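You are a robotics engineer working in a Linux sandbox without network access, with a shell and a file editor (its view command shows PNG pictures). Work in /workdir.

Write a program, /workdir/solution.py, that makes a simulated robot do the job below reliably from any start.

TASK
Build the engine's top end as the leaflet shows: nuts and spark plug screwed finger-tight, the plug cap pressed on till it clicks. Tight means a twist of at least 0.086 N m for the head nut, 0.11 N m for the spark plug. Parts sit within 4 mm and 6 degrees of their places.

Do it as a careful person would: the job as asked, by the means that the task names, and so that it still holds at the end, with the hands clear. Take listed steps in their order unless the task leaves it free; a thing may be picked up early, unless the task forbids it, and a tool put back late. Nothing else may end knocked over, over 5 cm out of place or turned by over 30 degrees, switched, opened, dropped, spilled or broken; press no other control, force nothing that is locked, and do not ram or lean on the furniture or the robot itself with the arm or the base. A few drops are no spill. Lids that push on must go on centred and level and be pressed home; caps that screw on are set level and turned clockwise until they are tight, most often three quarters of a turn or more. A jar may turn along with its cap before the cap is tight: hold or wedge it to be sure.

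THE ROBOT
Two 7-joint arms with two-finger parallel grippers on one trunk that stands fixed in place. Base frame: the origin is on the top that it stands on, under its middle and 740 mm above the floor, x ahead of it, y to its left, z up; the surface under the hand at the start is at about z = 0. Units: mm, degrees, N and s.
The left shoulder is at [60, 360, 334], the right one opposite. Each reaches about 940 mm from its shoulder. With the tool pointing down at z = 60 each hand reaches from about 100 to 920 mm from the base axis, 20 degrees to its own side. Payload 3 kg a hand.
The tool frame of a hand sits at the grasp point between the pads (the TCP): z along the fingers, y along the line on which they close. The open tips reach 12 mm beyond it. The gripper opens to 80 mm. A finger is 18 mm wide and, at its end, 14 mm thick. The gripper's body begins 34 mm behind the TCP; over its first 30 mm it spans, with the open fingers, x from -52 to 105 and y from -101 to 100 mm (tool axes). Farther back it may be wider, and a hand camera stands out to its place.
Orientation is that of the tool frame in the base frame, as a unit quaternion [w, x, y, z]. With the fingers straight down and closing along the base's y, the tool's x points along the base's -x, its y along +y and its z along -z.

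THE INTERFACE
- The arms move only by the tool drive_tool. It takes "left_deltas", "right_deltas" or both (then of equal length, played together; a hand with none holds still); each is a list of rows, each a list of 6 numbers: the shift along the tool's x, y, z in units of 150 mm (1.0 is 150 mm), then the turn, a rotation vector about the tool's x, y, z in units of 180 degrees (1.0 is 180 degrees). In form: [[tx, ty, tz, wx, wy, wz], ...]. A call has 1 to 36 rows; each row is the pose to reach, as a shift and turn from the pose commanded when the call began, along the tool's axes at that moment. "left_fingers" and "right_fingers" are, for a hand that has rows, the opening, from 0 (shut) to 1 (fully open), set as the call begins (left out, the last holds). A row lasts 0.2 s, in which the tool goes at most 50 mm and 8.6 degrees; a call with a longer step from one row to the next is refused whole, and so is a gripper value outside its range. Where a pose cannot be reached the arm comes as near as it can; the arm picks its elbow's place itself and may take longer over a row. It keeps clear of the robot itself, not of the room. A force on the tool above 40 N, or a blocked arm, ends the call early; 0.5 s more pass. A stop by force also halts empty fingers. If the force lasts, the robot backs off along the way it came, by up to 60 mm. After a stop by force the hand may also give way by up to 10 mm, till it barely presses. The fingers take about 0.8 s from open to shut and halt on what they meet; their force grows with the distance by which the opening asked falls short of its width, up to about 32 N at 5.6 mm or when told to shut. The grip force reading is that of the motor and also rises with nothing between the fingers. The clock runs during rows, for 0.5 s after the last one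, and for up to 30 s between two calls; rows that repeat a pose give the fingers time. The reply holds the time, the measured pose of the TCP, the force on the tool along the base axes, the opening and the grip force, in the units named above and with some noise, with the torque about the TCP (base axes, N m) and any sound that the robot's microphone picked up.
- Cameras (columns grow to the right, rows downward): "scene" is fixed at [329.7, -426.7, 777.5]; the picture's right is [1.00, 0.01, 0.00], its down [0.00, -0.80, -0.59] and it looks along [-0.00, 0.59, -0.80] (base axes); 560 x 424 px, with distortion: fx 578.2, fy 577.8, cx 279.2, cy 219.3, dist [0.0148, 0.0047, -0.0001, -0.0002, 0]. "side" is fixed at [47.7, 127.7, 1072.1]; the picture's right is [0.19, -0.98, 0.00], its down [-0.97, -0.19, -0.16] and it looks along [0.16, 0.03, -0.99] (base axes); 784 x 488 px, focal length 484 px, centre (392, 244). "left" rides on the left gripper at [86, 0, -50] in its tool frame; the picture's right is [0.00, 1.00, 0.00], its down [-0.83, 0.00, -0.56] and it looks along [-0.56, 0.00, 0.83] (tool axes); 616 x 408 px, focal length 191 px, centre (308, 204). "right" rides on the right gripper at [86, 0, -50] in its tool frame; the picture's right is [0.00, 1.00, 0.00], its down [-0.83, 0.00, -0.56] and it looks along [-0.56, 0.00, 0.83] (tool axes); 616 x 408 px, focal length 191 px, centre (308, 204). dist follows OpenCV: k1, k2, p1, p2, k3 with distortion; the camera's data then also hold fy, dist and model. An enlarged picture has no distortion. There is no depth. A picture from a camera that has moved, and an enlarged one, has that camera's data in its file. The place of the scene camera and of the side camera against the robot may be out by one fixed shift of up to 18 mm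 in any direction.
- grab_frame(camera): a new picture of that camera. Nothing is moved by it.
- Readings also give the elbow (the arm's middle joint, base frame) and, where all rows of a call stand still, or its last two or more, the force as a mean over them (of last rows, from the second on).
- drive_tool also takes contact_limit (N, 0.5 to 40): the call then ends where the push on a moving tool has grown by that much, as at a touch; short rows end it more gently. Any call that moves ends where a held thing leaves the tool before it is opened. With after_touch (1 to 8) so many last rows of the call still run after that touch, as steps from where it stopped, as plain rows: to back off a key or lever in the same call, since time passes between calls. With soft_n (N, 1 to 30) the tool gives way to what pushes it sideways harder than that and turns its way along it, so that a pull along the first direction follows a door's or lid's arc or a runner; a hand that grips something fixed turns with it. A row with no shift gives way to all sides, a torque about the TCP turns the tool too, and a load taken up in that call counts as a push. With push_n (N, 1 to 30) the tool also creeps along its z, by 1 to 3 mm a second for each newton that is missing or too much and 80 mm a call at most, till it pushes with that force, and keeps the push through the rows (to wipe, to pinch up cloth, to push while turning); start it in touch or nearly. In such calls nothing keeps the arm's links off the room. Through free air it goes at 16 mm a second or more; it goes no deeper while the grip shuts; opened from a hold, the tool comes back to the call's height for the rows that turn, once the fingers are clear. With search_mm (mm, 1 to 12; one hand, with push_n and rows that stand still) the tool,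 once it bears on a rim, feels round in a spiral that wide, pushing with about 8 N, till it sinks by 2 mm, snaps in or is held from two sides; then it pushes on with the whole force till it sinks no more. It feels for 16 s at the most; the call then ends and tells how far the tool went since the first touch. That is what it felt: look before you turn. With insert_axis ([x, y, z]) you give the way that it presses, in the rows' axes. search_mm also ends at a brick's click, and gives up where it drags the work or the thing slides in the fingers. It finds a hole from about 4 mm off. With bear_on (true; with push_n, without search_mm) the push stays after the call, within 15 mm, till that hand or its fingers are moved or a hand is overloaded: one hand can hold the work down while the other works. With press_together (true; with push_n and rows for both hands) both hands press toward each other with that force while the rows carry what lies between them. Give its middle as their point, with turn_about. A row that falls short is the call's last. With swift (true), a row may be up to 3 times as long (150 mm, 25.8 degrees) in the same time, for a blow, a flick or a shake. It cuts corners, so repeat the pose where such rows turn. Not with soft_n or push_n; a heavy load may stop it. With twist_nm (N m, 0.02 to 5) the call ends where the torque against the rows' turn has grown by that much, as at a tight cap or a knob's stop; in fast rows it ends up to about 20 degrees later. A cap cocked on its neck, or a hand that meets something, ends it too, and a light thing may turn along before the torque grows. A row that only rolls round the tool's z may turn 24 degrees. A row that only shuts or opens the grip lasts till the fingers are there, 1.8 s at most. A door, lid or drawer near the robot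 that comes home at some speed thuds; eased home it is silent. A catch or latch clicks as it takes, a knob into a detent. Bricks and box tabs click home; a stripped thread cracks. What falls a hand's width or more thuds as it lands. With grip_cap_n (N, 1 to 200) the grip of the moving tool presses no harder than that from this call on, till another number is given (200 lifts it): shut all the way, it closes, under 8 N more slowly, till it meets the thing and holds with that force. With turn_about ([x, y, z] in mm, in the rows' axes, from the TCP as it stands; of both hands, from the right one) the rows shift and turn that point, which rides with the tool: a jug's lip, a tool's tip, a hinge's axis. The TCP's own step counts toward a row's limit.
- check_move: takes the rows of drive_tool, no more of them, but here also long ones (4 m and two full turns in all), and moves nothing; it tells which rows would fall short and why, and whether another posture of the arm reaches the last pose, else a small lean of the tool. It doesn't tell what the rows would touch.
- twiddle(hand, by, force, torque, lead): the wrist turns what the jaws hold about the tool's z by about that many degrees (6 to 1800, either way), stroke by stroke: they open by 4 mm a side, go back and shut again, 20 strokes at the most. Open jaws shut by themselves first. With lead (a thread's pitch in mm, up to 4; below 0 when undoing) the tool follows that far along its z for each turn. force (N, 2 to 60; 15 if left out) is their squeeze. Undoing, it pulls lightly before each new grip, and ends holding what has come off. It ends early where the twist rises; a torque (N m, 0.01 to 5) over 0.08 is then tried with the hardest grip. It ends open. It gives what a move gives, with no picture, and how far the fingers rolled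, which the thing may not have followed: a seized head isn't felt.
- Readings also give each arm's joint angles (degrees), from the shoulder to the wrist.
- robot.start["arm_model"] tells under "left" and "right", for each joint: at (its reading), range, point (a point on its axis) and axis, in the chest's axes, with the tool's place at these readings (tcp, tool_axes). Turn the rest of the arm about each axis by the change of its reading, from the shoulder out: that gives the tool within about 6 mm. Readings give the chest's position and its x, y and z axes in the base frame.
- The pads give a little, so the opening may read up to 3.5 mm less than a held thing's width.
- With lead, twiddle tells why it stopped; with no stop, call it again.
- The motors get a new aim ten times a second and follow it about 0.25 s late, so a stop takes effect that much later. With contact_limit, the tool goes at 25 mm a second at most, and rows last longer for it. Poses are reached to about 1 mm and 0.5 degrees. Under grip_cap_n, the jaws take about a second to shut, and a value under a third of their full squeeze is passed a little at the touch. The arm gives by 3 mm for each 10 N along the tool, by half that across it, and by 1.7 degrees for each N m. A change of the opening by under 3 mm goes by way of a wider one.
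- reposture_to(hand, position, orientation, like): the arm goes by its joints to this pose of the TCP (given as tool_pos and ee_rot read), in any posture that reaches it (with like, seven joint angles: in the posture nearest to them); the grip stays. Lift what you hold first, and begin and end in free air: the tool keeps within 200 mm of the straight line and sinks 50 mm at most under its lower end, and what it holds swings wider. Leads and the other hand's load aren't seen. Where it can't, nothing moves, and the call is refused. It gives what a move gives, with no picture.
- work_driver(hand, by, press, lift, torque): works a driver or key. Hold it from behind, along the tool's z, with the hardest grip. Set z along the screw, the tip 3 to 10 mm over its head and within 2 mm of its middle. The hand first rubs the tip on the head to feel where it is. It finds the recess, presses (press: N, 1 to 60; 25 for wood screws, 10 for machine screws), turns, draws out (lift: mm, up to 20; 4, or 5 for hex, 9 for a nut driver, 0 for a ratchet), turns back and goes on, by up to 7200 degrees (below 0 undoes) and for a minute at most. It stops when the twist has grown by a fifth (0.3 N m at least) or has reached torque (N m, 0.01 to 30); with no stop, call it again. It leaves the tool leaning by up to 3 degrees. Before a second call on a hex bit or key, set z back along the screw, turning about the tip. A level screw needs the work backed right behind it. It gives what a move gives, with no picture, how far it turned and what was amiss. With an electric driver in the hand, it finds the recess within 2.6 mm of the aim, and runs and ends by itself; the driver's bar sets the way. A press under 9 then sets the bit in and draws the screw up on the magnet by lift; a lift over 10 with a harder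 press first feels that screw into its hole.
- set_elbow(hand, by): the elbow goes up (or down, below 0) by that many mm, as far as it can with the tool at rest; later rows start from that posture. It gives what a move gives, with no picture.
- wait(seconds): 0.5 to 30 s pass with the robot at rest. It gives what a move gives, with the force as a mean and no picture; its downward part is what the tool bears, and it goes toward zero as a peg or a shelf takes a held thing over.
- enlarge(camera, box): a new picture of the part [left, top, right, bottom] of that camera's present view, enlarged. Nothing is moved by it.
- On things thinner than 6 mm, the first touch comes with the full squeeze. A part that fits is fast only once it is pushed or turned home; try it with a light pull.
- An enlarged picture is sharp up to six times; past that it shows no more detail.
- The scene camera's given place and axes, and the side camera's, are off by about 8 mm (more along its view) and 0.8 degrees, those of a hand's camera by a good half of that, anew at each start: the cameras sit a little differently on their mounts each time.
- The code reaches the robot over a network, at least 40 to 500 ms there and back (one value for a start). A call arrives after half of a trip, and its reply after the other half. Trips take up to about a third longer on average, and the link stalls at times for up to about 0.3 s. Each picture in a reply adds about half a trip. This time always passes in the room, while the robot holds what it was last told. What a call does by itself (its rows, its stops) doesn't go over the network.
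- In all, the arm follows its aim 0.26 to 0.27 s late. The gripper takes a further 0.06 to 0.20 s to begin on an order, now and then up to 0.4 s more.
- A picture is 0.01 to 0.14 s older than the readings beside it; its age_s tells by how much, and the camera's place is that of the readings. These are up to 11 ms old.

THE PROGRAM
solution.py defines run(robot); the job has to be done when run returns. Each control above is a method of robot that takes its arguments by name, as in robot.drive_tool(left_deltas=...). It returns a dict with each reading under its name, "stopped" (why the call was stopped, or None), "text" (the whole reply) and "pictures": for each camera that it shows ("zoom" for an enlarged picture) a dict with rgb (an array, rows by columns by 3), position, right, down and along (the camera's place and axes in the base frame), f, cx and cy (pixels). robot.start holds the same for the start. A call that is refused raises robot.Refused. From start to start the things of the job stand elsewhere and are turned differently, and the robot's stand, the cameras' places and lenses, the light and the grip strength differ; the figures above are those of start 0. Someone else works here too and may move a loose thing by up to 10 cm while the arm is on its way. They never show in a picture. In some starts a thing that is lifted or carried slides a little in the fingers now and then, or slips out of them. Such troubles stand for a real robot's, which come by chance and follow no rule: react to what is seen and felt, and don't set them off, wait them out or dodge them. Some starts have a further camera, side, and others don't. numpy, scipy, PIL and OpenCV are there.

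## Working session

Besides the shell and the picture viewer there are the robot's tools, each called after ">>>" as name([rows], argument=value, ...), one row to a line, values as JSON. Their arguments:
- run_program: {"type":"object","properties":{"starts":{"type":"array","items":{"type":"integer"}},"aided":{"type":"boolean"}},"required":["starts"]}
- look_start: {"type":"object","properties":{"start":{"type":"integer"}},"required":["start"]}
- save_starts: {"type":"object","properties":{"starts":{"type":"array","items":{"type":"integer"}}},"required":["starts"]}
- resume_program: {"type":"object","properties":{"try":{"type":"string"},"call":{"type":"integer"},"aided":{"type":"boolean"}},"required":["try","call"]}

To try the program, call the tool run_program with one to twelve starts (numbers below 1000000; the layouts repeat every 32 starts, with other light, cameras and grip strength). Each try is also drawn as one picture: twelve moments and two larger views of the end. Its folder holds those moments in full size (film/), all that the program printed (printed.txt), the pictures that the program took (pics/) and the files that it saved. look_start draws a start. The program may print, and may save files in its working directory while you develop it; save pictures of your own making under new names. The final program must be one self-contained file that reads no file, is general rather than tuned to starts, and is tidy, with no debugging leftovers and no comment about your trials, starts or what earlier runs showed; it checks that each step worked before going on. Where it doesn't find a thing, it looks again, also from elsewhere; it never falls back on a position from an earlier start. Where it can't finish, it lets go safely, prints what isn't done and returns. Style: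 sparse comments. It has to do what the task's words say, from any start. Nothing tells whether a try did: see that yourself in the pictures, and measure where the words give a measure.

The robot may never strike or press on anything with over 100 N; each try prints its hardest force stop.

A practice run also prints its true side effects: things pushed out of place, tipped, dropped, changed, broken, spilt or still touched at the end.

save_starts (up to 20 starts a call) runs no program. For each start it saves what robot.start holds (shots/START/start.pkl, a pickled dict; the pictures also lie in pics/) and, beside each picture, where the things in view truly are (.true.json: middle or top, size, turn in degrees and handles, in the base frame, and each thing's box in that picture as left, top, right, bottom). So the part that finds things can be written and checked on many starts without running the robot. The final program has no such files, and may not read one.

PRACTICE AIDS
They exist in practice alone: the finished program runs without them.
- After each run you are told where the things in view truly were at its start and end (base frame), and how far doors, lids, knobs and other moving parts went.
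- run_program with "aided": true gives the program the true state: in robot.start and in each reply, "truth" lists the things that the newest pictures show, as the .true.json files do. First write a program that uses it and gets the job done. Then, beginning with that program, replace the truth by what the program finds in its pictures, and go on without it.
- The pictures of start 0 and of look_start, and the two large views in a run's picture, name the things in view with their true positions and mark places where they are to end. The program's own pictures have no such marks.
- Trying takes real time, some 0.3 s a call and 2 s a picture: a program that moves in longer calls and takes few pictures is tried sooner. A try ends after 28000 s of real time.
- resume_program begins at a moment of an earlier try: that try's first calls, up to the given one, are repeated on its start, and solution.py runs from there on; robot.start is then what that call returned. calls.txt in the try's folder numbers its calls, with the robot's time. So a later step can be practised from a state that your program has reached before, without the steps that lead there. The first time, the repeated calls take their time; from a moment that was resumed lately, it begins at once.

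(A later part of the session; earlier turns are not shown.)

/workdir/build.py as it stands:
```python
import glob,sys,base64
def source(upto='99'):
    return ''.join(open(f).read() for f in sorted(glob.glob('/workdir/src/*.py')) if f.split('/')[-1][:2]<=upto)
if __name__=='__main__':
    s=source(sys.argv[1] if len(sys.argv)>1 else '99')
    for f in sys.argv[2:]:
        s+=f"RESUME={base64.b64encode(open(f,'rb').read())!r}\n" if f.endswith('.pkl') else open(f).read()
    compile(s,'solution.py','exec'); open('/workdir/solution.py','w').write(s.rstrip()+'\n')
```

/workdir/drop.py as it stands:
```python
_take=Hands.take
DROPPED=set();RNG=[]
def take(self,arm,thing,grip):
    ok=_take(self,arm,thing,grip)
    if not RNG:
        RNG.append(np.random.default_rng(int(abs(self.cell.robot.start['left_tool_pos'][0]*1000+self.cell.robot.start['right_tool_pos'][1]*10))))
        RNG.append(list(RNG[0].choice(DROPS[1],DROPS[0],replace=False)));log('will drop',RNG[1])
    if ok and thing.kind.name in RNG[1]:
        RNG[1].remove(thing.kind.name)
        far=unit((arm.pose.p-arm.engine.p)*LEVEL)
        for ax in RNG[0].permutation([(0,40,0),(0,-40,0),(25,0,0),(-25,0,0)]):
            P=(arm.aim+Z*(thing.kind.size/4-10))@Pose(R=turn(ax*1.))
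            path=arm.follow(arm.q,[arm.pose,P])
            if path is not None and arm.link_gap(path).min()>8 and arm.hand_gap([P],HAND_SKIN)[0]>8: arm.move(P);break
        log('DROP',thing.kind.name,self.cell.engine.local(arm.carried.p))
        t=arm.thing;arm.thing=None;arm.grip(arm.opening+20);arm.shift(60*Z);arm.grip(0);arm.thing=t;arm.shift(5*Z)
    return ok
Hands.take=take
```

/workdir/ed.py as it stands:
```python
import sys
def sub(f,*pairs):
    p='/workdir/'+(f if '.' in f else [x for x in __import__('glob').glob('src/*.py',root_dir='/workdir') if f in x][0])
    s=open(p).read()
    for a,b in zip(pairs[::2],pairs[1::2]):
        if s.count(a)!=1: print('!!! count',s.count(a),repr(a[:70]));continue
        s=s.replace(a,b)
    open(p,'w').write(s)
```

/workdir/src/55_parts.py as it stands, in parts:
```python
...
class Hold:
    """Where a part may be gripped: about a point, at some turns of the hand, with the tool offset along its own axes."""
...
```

```bash
cd /workdir; export OMP_NUM_THREADS=1; cat > e.py <<'E'
from ed import sub
sub('55_','''for x in (0, 12, -12, 24, -24)]
         + [Hold((x, 0, 59), 33, (90, 270), 150, (0, 0, -1), most_lean=30) for x in (32.5, -32.5)],
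         [Hold((x, 0, z), 32, (90, 270), penalty, (0, 0, back), most_lean=lean) for x in (33, -33)
          for z, penalty, back, lean in ((59, 0, -1, 30), (63, 60, -2, 40), (70, 200, 0, 60))]),''','''for x in (0, 12, -12, 24, -24)],
         [Hold((x, 0, z), 33, (90, 270), penalty, (0, 0, back), most_lean=lean) for x in (32.5, -32.5)
          for z, penalty, back, lean in ((59, 0, -1, 30), (63, 60, -2, 40), (70, 200, 0, 60))]),''')
E
python3 e.py; cat > e2.py <<'E'
STOP=5
E
python3 build.py 99 dbg.py c4.py e2.py runs/036_start224/ck_229_3.pkl; for s in 238 243 241; do grep -h -B3 -A8 TROUBLE runs/036_start$s/log.txt | cut -c1-200; echo; done
```

```text
[325 564s p42] REFUSED reposture_to was refused: it found no way there; nothing moved {'position': array([450.62, 247.63, 178.4 ]), 'like': array([-15.58, -12.22,  33.7 , 159.44,  83.27,  25.15, -62.8
[326 564s p42] REFUSED reposture_to was refused: it found no way there; nothing moved {'position': array([383.74, 380.45,  97.69]), 'like': array([-32.04,   1.14,  40.7 , 161.07, 115.59,   2.32, -16.2
[329 569s p42] NOTE reposture_to stopped (left hand): the held thing left the tool; the commanded pose is now the measured one ['heard: thud', 'stopped (left hand): the held thing left the tool; the c
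[329 569s p42] TROUBLE the base gasket slipped out of the fingers
[335 580s p43] inspect base gasket [-0.12  0.01 -0.04] [ 0.  0. -1.] 0.00 [ 0.   -0.01 -0.03 -0.04 -0.05 -0.07 -0.08 -0.07 -0.08 -0.09 -0.1  -0.12]
[339 589s p44] inspect base gasket [-0.22  0.   -0.02] [ 0.  0. -1.] 0.00 [ 0.   -0.01 -0.03 -0.04 -0.05 -0.07 -0.08 -0.09 -0.11 -0.12 -0.13 -0.15]
[341 594s p45] inspect base gasket [-0.27 -0.19 -0.11] [ 0.  0. -1.] 0.00 [ 0.   -0.01 -0.03 -0.04 -0.05 -0.07 -0.08 -0.04 -0.05 -0.06 -0.08 -0.12]
[341 594s p45] search base gasket [102.92  91.74 164.96]
[348 601s p46] found base gasket 0.90 [122.75  53.98   0.87] 0.00 None
[348 601s p46] searched [(123.0, 54.0, 1.0, 0, 0.9)] cpu 204
[348 601s p46] take base gasket left 0.00 [-0.    2.   12.19] 77 [122.75  53.98   0.12] 0.00
[355 612s p47] confirm base gasket [1.02 1.02] [0.07 0.09 0.27]
--
[372 634s p49] in hand [ 0.18 -0.26 -0.38] [0.21 0.17 0.06] 0.78 61.60
[372 634s p49] host [-0.02  0.43 -0.  ] 0.46 [0. 0. 0.]
[375 636s p49] NOTE drive_tool stopped in row 1 (left hand): the held thing left the tool; the commanded pose is now the measured one ['stopped in row 1 (left hand): the held thing left the tool; the 
[375 636s p49] TROUBLE the base gasket slipped out of the fingers
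[382 647s p50] inspect base gasket [-0.7   0.07 -0.05] [0. 0. 8.] 1.96 [0.8  0.93 1.07 1.2  1.45 1.35 1.49 1.69 1.93 1.96 1.94 1.93]
[382 647s p50] smooth left [ 0.87 -0.   -0.5 ] 107.68
[399 672s p50] caught 0 10.28 [ 1.2   0.53 -5.72] [1.21 0.74 7.74]
[416 685s p50] fed 7 4.48 [  1.31   1.05 -11.52] [-0.09 -1.26  7.74]
[425 700s p51] inspect base gasket [-0.04  0.1   0.06] [ 0.  0. -1.] 2.14 [2.14 2.07 2.08 2.04 1.94 1.87 1.82 1.76 1.72 1.71 1.67 1.64]
[425 700s p51] truth []
[425 700s p51] checkpoint 4
[425 700s p51] ===== barrel real 1560 cpu 211 mem 229

[242 379s p26] confirm base gasket [0.76] [-0.07 -0.04 -0.1 ]
[250 389s p26] gripped 61.90 [-0.16 -0.63  0.41] [-2.59  0.21  7.43]
[252 392s p26] NOTE drive_tool stopped in row 5 (left hand): the held thing left the tool; the commanded pose is now the measured one ['heard: thud', 'stopped in row 5 (left hand): the held thing left
[252 392s p26] TROUBLE the base gasket slipped out of the fingers
[259 405s p27] inspect base gasket [ 0.16 -0.01  0.02] [ 0.  0. -1.] 0.00 [ 0.   -0.01 -0.03 -0.04 -0.05 -0.07 -0.08 -0.09 -0.11 -0.12 -0.13 -0.15]
[264 417s p28] inspect base gasket [-0.13 -0.01 -0.  ] [ 0.  0. -1.] 0.00 [ 0.   -0.01 -0.03 -0.04 -0.05 -0.07 -0.08 -0.09 -0.11 -0.12 -0.13 -0.15]
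[266 423s p29] inspect base gasket [-0.13  0.   -0.06] [ 0.  0. -1.] 0.00 [ 0.   -0.01 -0.03 -0.04 -0.05 -0.07 -0.08 -0.09 -0.11 -0.12 -0.13 -0.15]
[266 423s p29] search base gasket [-74.61 243.05 196.21]
[274 432s p30] found base gasket 0.89 [-73.2 258.9  18.9] 0.00 None
[274 432s p30] searched [(-73.0, 259.0, 19.0, 0, 0.89)] cpu 90
[274 432s p30] take base gasket left 0.00 [ 2. -0. 11.] 77 [-73.2  258.9   18.15] 0.00
[279 444s p31] confirm base gasket [1.01 1.01] [ 0.09 -0.19  0.21]
--
[369 591s p41]   slid? [0.78 0.11 0.31] [ 0.18 -1.06 -0.21] 0.61
[369 591s p41] host [-0.13  0.12  0.04] 0.29 [0. 0. 0.]
[370 593s p41] NOTE drive_tool stopped in row 1 (left hand): the held thing left the tool; the commanded pose is now the measured one ['stopped in row 1 (left hand): the held thing left the tool; the 
[370 593s p41] TROUBLE the head gasket slipped out of the fingers
[377 606s p42] inspect head gasket [ 0.12  0.32 -0.18] [ 0.  0. -1.] 0.00 [0. 0. 0. 0. 0. 0. 0. 0. 0. 0. 0. 0.]
[379 610s p43] inspect head gasket [-0.08  0.   -0.02] [ 0.  0. -1.] 2.00 [2. 2. 2. 2. 2. 2. 2. 2. 2. 2. 2. 2.]
[379 610s p43] truth []
[379 610s p43] checkpoint 6
[379 610s p43] ===== head real 1269 cpu 104 mem 230
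[379 610s p43] take head left 0.00 [ 0.  0. 17.] 80 [ 42.26 274.11   0.29] 0.00
[385 620s p44] confirm head [1.11 1.11] [-0.24  0.33 -0.09]
[388 625s p45] confirm head [0.79] [-0.06 -0.06  0.01]

[543 1259s p60]   slid? [ 0.49 -0.51  9.59] [  0.32 -11.76  -0.47] 0.53
[543 1259s p60] host [0.55 0.94 0.21] 0.39 [  0.08  -0.73 169.  ]
[544 1261s p60] NOTE drive_tool stopped in row 2 (right hand): the held thing left the tool; the commanded pose is now the measured one ['stopped in row 2 (right hand): the held thing left the tool; t
[544 1261s p60] TROUBLE the nut slipped out of the fingers
[551 1272s p61] inspect nut [ 0.    0.53 -0.13] [-0.  -0.5  6. ] 1.88 [0.04 0.16 0.09 0.49 0.82 1.26 1.86 1.88 1.85 1.34 0.91]
[551 1272s p61]   sits [-0.14 -0.55  6.  ] -0.24
[551 1272s p61] regrip nut right [ 0.  0. 17.] 199.00
[557 1282s p61] gripped 12.30 [-2.28  1.12  0.01] [-0.95  0.48 16.82]
[558 1349s p61] twiddle 1210.00  [ 23.3   22.51 196.3 ] [ 0.62 -0.48 -0.09] [101.8  23.9 -42.6 112.2  20.7  51.7 118.9] [31.97]
[559 1410s p61] twiddle 900.00  [ 22.92  23.58 193.4 ] [0.02 0.62 0.31] [103.3  24.9 -44.1 112.2  22.1  51.5 118.6] [31.91]
[560 1432s p61] twiddle 41.00 the twist at the wrist rose to the torque asked for [ 22.58  24.25 192.8 ] [ 0.52  0.02 -0.39] [ 68.5  18.4  -6.5 113.1   2.6  48.7 -51.1] [33.66]
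[565 1439s p62] inspect nut [-0.07  0.67 -0.46] [-0. -1. -0.] 1.46 [1.25 1.46 1.42 1.37 1.1  0.69 0.38 0.   0.14 0.37 0.6 ]
```

>>> resume_program(try="036_start224", call=229)

```text
start 224: the program ran to its end; ended at 568 s after 173 calls; force stops 0; side effects: none; picture: runs/037_start224/film.png
truly, at the start (base frame, mm): hollow dowel middle [92.0, 183.0, 8.0], turned 31.0 degrees; hollow dowel middle [128.0, -33.0, 8.0], turned 69.0 degrees; base gasket middle [245.0, 400.0, 19.0], turned -90.0 degrees; head gasket middle [245.0, 300.0, 19.0], turned -90.0 degrees; cylinder barrel middle [239.0, 516.0, 33.0], turned -159.0 degrees; cylinder head middle [402.0, 352.0, 12.0], turned 76.0 degrees; reed valve middle [167.0, 38.0, 25.0], turned 95.0 degrees; head nut middle [427.0, 130.0, 9.0], turned 156.0 degrees; head nut middle [298.0, -20.0, 9.0], turned -155.0 degrees; head nut middle [207.0, -15.0, 9.0], turned -167.0 degrees; head nut middle [265.0, -132.0, 9.0], turned -38.0 degrees; spark plug middle [402.0, 225.0, 36.0], turned -83.0 degrees; plug cap middle [284.0, 28.0, 25.0], turned 165.0 degrees; top end leaflet middle [598.0, 147.0, 133.0], turned -88.0 degrees
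truly, at the end (base frame, mm): base gasket middle [320.0, 155.0, 101.0], turned -90.0 degrees; head gasket middle [245.0, 300.0, 19.0], turned -90.0 degrees; cylinder barrel middle [308.0, 155.0, 135.0], turned -90.0 degrees; cylinder head middle [402.0, 352.0, 12.0], turned 76.0 degrees; reed valve middle [320.0, 70.0, 79.0], turned 90.0 degrees; head nut middle [427.0, 130.0, 9.0], turned 156.0 degrees; head nut middle [298.0, -20.0, 9.0], turned -155.0 degrees; head nut middle [207.0, -15.0, 9.0], turned -167.0 degrees; head nut middle [265.0, -132.0, 9.0], turned -38.0 degrees; spark plug middle [402.0, 225.0, 36.0], turned -83.0 degrees; plug cap middle [284.0, 28.0, 25.0], turned 165.0 degrees; top end leaflet middle [598.0, 147.0, 133.0], turned -88.0 degrees
dev stop
built 5 troubles 0 real 623 cpu 28
```

```bash
cd /workdir; cut -c1-200 runs/037_start224/log.txt; grep -h "take base gasket\|take head gasket\|gasket slipped" runs/03[06]*/log.txt | cut -c1-120
```

```text
[229 332s p0] checkpoint 3
[229 332s p0] ===== base gasket real 275 cpu 1 mem 101
[229 332s p0] take barrel left 25.01 [-32.5    0.42  59.91] 47 [-77.36 350.26   0.84] 0.01
[238 354s p1] confirm barrel [1.01 1.01] [-0.18 -1.31 -0.61]
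[241 358s p2] confirm barrel [0.45] [-0.08  0.1  -0.1 ]
[243 361s p2] gripped 32.10 [ 2.2 -0.6 -0.1] [24.66 32.2  53.97]
[254 383s p3] in hand [-1.51 -0.03  1.21] [ 1.62 -1.51  1.59] 0.63 32.10
[254 383s p3]   slid? [9.31 1.36 2.28] [0.36 9.4  2.99] 0.68
[262 391s p3] set down [-200.1  -300.34    0.47] [-0.28  0.73  4.07]
[264 394s p3] take base gasket left 10.00 [-28.   0.   9.] 77 [-75.39 245.29  18.82] 0.00
[272 406s p4] confirm base gasket [0.96 0.96] [ 0.42 -1.01 -0.19]
[275 410s p5] confirm base gasket [0.77] [ 0.01 -0.04 -0.01]
[277 412s p5] gripped 62.50 [-0.08  0.03  7.17] [29.09 -0.37  4.08]
[279 414s p5] REFUSED reposture_to was refused: it found no way there; nothing moved {'position': array([451.97, 249.78, 180.07]), 'like': array([-15.51, -12.51,  33.29, 159.52,  83.6 ,  25.12, -63.2 
[280 414s p5] REFUSED reposture_to was refused: it found no way there; nothing moved {'position': array([384.5 , 382.9 ,  99.04]), 'like': array([-31.95,   0.84,  40.24, 161.06, 116.1 ,   2.26, -16.8 
[288 427s p6] in hand [-0.01 -0.25  0.08] [ 0.14 -0.3   0.09] 0.86 62.50
[288 427s p6] host [-0.11 -0.63  0.03] 0.46 [0. 0. 0.]
[299 440s p6] fed 0 0.01 [  0.65   0.8  -39.99] [ 0.02 -0.14  0.4 ]
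[306 453s p7] inspect base gasket [-0.26 -0.01 -0.14] [0. 0. 1.] 2.17 [2.08 2.12 2.17 2.15 2.14 2.13 2.01 1.9  1.86 1.82 1.72 1.75]
[306 453s p7] truth []
[306 453s p7] checkpoint 4
[306 453s p7] ===== barrel real 394 cpu 17 mem 127
[306 453s p7] take barrel left 0.00 [ 0.  0. 68.] 80 [-200.1  -300.34    0.  ] 0.00
[312 472s p8] confirm barrel [1.11 1.11] [-0.2   0.61  0.22]
[315 476s p9] confirm barrel [0.84] [0.08 0.02 0.04]
[317 478s p9] gripped 66.00 [-0.18  1.66  3.3 ] [ 0.18  0.68 68.02]
[325 488s p10] in hand [ 1.78 -0.17 -0.2 ] [ 0.04  0.33 -0.16] 1.00 66.00
[325 488s p10] host [-0.02 -0.06  0.01] 0.67 [0. 0. 0.]
[341 513s p10] caught 0 7.56 [  0.04  -0.05 -96.94] [-0.19 -1.41  7.89]
[382 545s p10] not fed 7.26
[384 546s p11] in hand [1.68 0.12 0.22] [0.01 1.48 0.31] 0.91 66.00
[395 555s p11] fed 0 1.11 [-1.41  0.06 -8.72] [2.51 1.79 9.49]
[401 565s p12] inspect barrel [-0.25 -0.24 -0.  ] [-0.5  0.5 -0. ] 1.37 [ 1.27  1.37  1.36  1.33  0.99  0.53  0.33  0.25  0.16  0.06  0.   -0.08]
[401 565s p12]   sits [-0.39  0.56  0.  ] 0.33
[401 565s p12] truth []
[401 565s p12] checkpoint 5
[401 565s p12] ===== head gasket real 619 cpu 28 mem 129
[401 565s p12] STOPPED dev stop
[219 358s p29] take base gasket left 10.00 [-28.   0.   9.] 77 [-75.52 245.09  18.28] 0.00
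[318 450s p34] take base gasket left 0.00 [28.  0.  9.] 77 [-74.9  244.53  18.65] 0.00
[405 594s p42] take head gasket right 0.00 [-28.   0.   9.] 77 [-74.87 144.62  18.74] 0.00
[229 356s p30] take base gasket left 10.00 [-28.  -0.   9.] 77 [-75.05 245.3   18.41] 0.00
[238 360s p31] take base gasket left 10.00 [-28.   0.   9.] 77 [-75.25 245.07  18.6 ] 0.00
[323 500s p39] take head gasket right 0.00 [-28.   0.   9.] 77 [-75.26 145.14  18.43] 0.00
[371 533s p41] take base gasket left 0.00 [28.  0.  9.] 77 [-74.94 245.07  18.26] 0.00
[406 578s p44] take base gasket left 0.01 [28. -0.  9.] 77 [-74.61 244.8   18.26] 0.01
[500 712s p53] take head gasket right 0.00 [-28.  -0.   9.] 77 [-74.93 145.25  18.45] 0.00
[388 627s p50] take base gasket left 10.00 [-28.   0.   9.] 77 [-75.69 244.94  17.98] 0.00
[482 769s p58] take head gasket right 0.00 [-28.   0.   9.] 77 [-75.64 144.83  17.67] 0.00
[98 172s p18] take head gasket right 0.00 [13.   0.  13.5] 77 [-75.74 145.16  18.79] 0.00
[266 449s p33] take base gasket left 10.00 [13.   0.  13.5] 77 [-75.79 244.99  18.64] 0.00
[370 628s p41] take head gasket right 0.00 [ 0.    0.   11.61] 77 [-239.62 -300.12    0.  ] 0.00
[442 756s p49] take head gasket right 0.21 [-0.01 -0.01 11.34] 77 [-232.85 -288.84    0.41] 0.21
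[474 814s p52] take head gasket left 0.00 [ 0.    0.   11.61] 77 [-199.53 -320.03    0.  ] 0.00
[519 902s p55] take head gasket right 0.00 [ 0.    0.   11.61] 77 [ 39.89 160.09   0.  ] 0.00
[353 520s p46] take base gasket left 10.00 [-28.   0.   9.] 77 [-75.39 245.29  18.82] 0.00
[386 576s p51] take base gasket left 22.47 [-0.03 25.42 15.24] 77 [-44.67 230.15  12.36] 22.47
[426 643s p58] take base gasket left 22.39 [-0.02 25.73 14.51] 77 [-44.75 230.15  13.05] 22.39
[468 718s p66] take base gasket left 22.19 [-0.01 25.7  14.64] 77 [-44.87 229.87  12.75] 22.19
[756 1145s p109] take base gasket left 22.42 [-0.01 25.69 14.61] 77 [-44.91 230.05  12.89] 22.42
[803 1232s p117] take base gasket left 22.50 [-0.02 25.43 15.2 ] 77 [-44.84 229.66  12.38] 22.50
[219 364s p29] take base gasket left 10.00 [-28.   0.   9.] 77 [-75.2  244.69  18.74] 0.00
[315 520s p37] take head gasket right 0.00 [-28.   0.   9.] 77 [-75.26 144.69  18.78] 0.00
[235 456s p30] take base gasket left 10.00 [-28.   0.   9.] 77 [-75.1  245.04  18.11] 0.00
[357 691s p39] take head gasket right 0.00 [-28.   0.   9.] 77 [-75.02 145.23  18.52] 0.00
[309 542s p40] take base gasket left 10.00 [-28.   0.   9.] 77 [-75.97 244.64  18.14] 0.00
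[329 569s p42] TROUBLE the base gasket slipped out of the fingers
[348 601s p46] take base gasket left 0.00 [-0.    2.   12.19] 77 [122.75  53.98   0.12] 0.00
[375 636s p49] TROUBLE the base gasket slipped out of the fingers
[471 766s p56] take head gasket right 0.00 [-28.   0.   9.] 77 [-75.78 144.93  18.83] 0.00
[204 289s p27] take base gasket left 10.00 [-28.   0.   9.] 77 [-74.59 244.87  17.87] 0.00
[293 430s p35] take head gasket right 0.00 [-28.  -0.   9.] 77 [-74.7  144.85  17.86] 0.00
[232 361s p24] take base gasket left 0.00 [ 0. -2. 11.] 77 [-74.83 245.27  18.6 ] 0.00
[252 392s p26] TROUBLE the base gasket slipped out of the fingers
[274 432s p30] take base gasket left 0.00 [ 2. -0. 11.] 77 [-73.2  258.9   18.15] 0.00
[350 557s p38] take head gasket left 0.00 [-0. -0.  9.] 77 [-74.98 145.4   18.69] 0.00
[370 593s p41] TROUBLE the head gasket slipped out of the fingers
[202 324s p29] take base gasket left 10.00 [-28.   0.   9.] 77 [-75.03 245.08  18.38] 0.00
[376 555s p38] take head gasket right 0.21 [ -0. -28.   9.] 77 [-74.86 145.1   18.38] 0.21
```

```bash
cd /workdir; export OMP_NUM_THREADS=1; cp -r src src_038; cat > dd.py <<'E'
DROPS=(3,['reed valve','dowel','nut','head','barrel','spark plug','plug cap'])
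E
python3 build.py 99 dbg.py drop.py dd.py c4.py; python3 -m py_compile solution.py
```

```text
(no output)
```

>>> run_program(starts=[258,263,266,271], aided=true)

```text
start 258: the program ran to its end; ended at 2820 s after 1478 calls; force stops 0; side effects: none; picture: runs/038_start258/film.png
truly, at the start (base frame, mm): hollow dowel middle [209.0, 142.0, 8.0], turned -69.0 degrees; hollow dowel middle [420.0, 93.0, 8.0], turned 122.0 degrees; base gasket middle [245.0, 400.0, 19.0], turned -90.0 degrees; head gasket middle [245.0, 300.0, 19.0], turned -90.0 degrees; cylinder barrel middle [392.0, 305.0, 33.0], turned -74.0 degrees; cylinder head middle [358.0, 444.0, 12.0], turned -25.0 degrees; reed valve middle [77.0, -189.0, 25.0], turned -17.0 degrees; head nut middle [225.0, 26.0, 9.0], turned -32.0 degrees; head nut middle [192.0, -198.0, 9.0], turned 111.0 degrees; head nut middle [236.0, -231.0, 9.0], turned 16.0 degrees; head nut middle [162.0, 53.0, 9.0], turned 130.0 degrees; spark plug middle [338.0, -67.0, 36.0], turned -43.0 degrees; plug cap middle [425.0, 39.0, 25.0], turned -132.0 degrees; top end leaflet middle [592.0, 76.0, 133.0], turned -96.0 degrees
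truly, at the end (base frame, mm): hollow dowel middle [297.0, 178.0, 101.0], turned -20.0 degrees; hollow dowel middle [395.0, 61.0, 5.0], turned 152.0 degrees; base gasket middle [245.0, 400.0, 19.0], turned -90.0 degrees; head gasket middle [245.0, 300.0, 19.0], turned -90.0 degrees; cylinder barrel middle [392.0, 305.0, 33.0], turned -74.0 degrees; cylinder head middle [358.0, 444.0, 12.0], turned -25.0 degrees; reed valve middle [320.0, 70.0, 79.0], turned 89.0 degrees; head nut middle [225.0, 26.0, 9.0], turned -32.0 degrees; head nut middle [192.0, -198.0, 9.0], turned 111.0 degrees; head nut middle [236.0, -231.0, 9.0], turned 16.0 degrees; head nut middle [162.0, 53.0, 9.0], turned 130.0 degrees; spark plug middle [338.0, -67.0, 36.0], turned -43.0 degrees; plug cap middle [425.0, 39.0, 25.0], turned -132.0 degrees; scrap tray middle [325.0, -355.0, 15.0], turned -90.0 degrees; perished bump stop middle [415.0, -465.0, 10.0], turned -90.0 degrees; damper leaflet middle [584.0, -515.0, 133.0], turned -90.0 degrees
the dowel was not found
built 2 troubles 9 real 3405 cpu 848

start 263: the program ran to its end; ended at 2841 s after 1075 calls; force stops 0; side effects: none; picture: runs/038_start263/film.png
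truly, at the start (base frame, mm): hollow dowel middle [422.0, 177.0, 8.0], turned -104.0 degrees; hollow dowel middle [414.0, 148.0, 8.0], turned 20.0 degrees; base gasket middle [245.0, 400.0, 19.0], turned -90.0 degrees; head gasket middle [245.0, 300.0, 19.0], turned -90.0 degrees; cylinder barrel middle [162.0, 161.0, 33.0], turned 167.0 degrees; cylinder head middle [412.0, 339.0, 12.0], turned 4.0 degrees; reed valve middle [148.0, -117.0, 25.0], turned 0.0 degrees; head nut middle [180.0, 56.0, 9.0], turned 54.0 degrees; head nut middle [128.0, 50.0, 9.0], turned -113.0 degrees; head nut middle [255.0, -9.0, 9.0], turned 33.0 degrees; head nut middle [233.0, -143.0, 9.0], turned -33.0 degrees; spark plug middle [334.0, 13.0, 36.0], turned 68.0 degrees; plug cap middle [174.0, -208.0, 25.0], turned 3.0 degrees; top end leaflet middle [602.0, 138.0, 133.0], turned -89.0 degrees
truly, at the end (base frame, mm): base gasket middle [320.0, 156.0, 101.0], turned -90.0 degrees; head gasket middle [319.0, 156.0, 168.0], turned -90.0 degrees; cylinder barrel middle [308.0, 155.0, 135.0], turned -90.0 degrees; cylinder head middle [320.0, 156.0, 181.0], turned 90.0 degrees; reed valve middle [320.0, 70.0, 79.0], turned 88.0 degrees; head nut middle [343.0, 178.0, 202.0], turned -13.0 degrees; head nut middle [297.0, 132.0, 202.0], turned -136.0 degrees; head nut middle [297.0, 178.0, 202.0], turned -3.0 degrees; head nut middle [343.0, 132.0, 202.0], turned -72.0 degrees; spark plug middle [320.0, 156.0, 217.0], turned 69.0 degrees; plug cap middle [320.0, 156.0, 240.0], turned 127.0 degrees; top end leaflet middle [602.0, 138.0, 133.0], turned -89.0 degrees
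built 13 troubles 4 real 4160 cpu 204

start 266: the program ran to its end; ended at 3541 s after 1734 calls; force stops 1, the hardest at 40 N; side effects: none; picture: runs/038_start266/film.png
truly, at the start (base frame, mm): hollow dowel middle [218.0, -214.0, 8.0], turned -73.0 degrees; hollow dowel middle [413.0, 23.0, 8.0], turned -60.0 degrees; base gasket middle [245.0, 400.0, 19.0], turned -90.0 degrees; head gasket middle [245.0, 300.0, 19.0], turned -90.0 degrees; cylinder barrel middle [96.0, 181.0, 33.0], turned -48.0 degrees; cylinder head middle [382.0, 400.0, 12.0], turned -154.0 degrees; reed valve middle [142.0, 24.0, 25.0], turned 22.0 degrees; head nut middle [489.0, -133.0, 9.0], turned -132.0 degrees; head nut middle [224.0, -127.0, 9.0], turned -22.0 degrees; head nut middle [193.0, 139.0, 9.0], turned -45.0 degrees; head nut middle [188.0, -127.0, 9.0], turned 112.0 degrees; spark plug middle [267.0, 192.0, 42.0], turned 165.0 degrees; plug cap middle [347.0, -71.0, 25.0], turned 33.0 degrees; top end leaflet middle [592.0, 158.0, 133.0], turned -99.0 degrees
truly, at the end (base frame, mm): hollow dowel middle [297.0, 132.0, 101.0], turned -32.0 degrees; base gasket middle [319.0, 155.0, 101.0], turned 90.0 degrees; head gasket middle [320.0, 156.0, 168.0], turned 90.0 degrees; cylinder barrel middle [308.0, 155.0, 135.0], turned -91.0 degrees; cylinder head middle [321.0, 155.0, 181.0], turned -90.0 degrees; reed valve middle [320.0, 70.0, 79.0], turned -91.0 degrees; head nut middle [343.0, 178.0, 202.0], turned 171.0 degrees; head nut middle [297.0, 178.0, 202.0], turned -68.0 degrees; head nut middle [297.0, 132.0, 202.0], turned -76.0 degrees; head nut middle [343.0, 132.0, 202.0], turned 115.0 degrees; spark plug middle [321.0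, 155.0, 217.0], turned -48.0 degrees; plug cap middle [321.0, 155.0, 240.0], turned -177.0 degrees; top end leaflet middle [592.0, 158.0, 133.0], turned -99.0 degrees
built 13 troubles 12 real 5194 cpu 1228

start 271: the program ran to its end; ended at 3536 s after 1320 calls; force stops 0; side effects: none; picture: runs/038_start271/film.png
truly, at the start (base frame, mm): hollow dowel middle [299.0, -32.0, 8.0], turned -70.0 degrees; hollow dowel middle [234.0, 180.0, 8.0], turned -52.0 degrees; base gasket middle [245.0, 400.0, 19.0], turned -90.0 degrees; head gasket middle [245.0, 300.0, 19.0], turned -90.0 degrees; cylinder barrel middle [406.0, 303.0, 33.0], turned 86.0 degrees; cylinder head middle [406.0, 457.0, 12.0], turned -88.0 degrees; reed valve middle [461.0, -197.0, 25.0], turned -94.0 degrees; head nut middle [459.0, 29.0, 9.0], turned 169.0 degrees; head nut middle [244.0, -48.0, 9.0], turned 57.0 degrees; head nut middle [404.0, -206.0, 9.0], turned 51.0 degrees; head nut middle [240.0, 31.0, 9.0], turned -141.0 degrees; spark plug middle [368.0, 113.0, 42.0], turned 88.0 degrees; plug cap middle [156.0, 236.0, 25.0], turned -132.0 degrees; top end leaflet middle [594.0, 141.0, 133.0], turned -91.0 degrees
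truly, at the end (base frame, mm): hollow dowel middle [297.0, 178.0, 101.0], turned -65.0 degrees; hollow dowel middle [297.0, 132.0, 101.0], turned -25.0 degrees; base gasket middle [320.0, 154.0, 101.0], turned 89.0 degrees; head gasket middle [320.0, 154.0, 168.0], turned 89.0 degrees; cylinder barrel middle [308.0, 155.0, 135.0], turned -90.0 degrees; cylinder head middle [319.0, 154.0, 181.0], turned 90.0 degrees; reed valve middle [320.0, 70.0, 79.0], turned 90.0 degrees; head nut middle [298.0, -107.0, 7.0], turned 177.0 degrees; head nut middle [297.0, 132.0, 202.0], turned 47.0 degrees; head nut middle [343.0, 132.0, 202.0], turned -11.0 degrees; head nut middle [297.0, 178.0, 202.0], turned -175.0 degrees; spark plug middle [181.0, -165.0, 36.0], turned 81.0 degrees; plug cap middle [156.0, 236.0, 25.0], turned -132.0 degrees; scrap tray middle [325.0, -355.0, 15.0], turned -90.0 degrees; top end leaflet middle [594.0, 141.0, 133.0], turned -91.0 degrees; perished bump stop middle [415.0, -465.0, 10.0], turned -90.0 degrees
rive_tool", **options)
  File "solution.py", line 2307, in call2
    if time.time()-T0>LIMIT: LIMIT+=2000;raise RuntimeError("dev time limit")
                                         ^^^^^^^^^^^^^^^^^^^^^^^^^^^^^^^^^^^^
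RuntimeError: dev time limit

built 10 troubles 4 real 7605 cpu 3699
```

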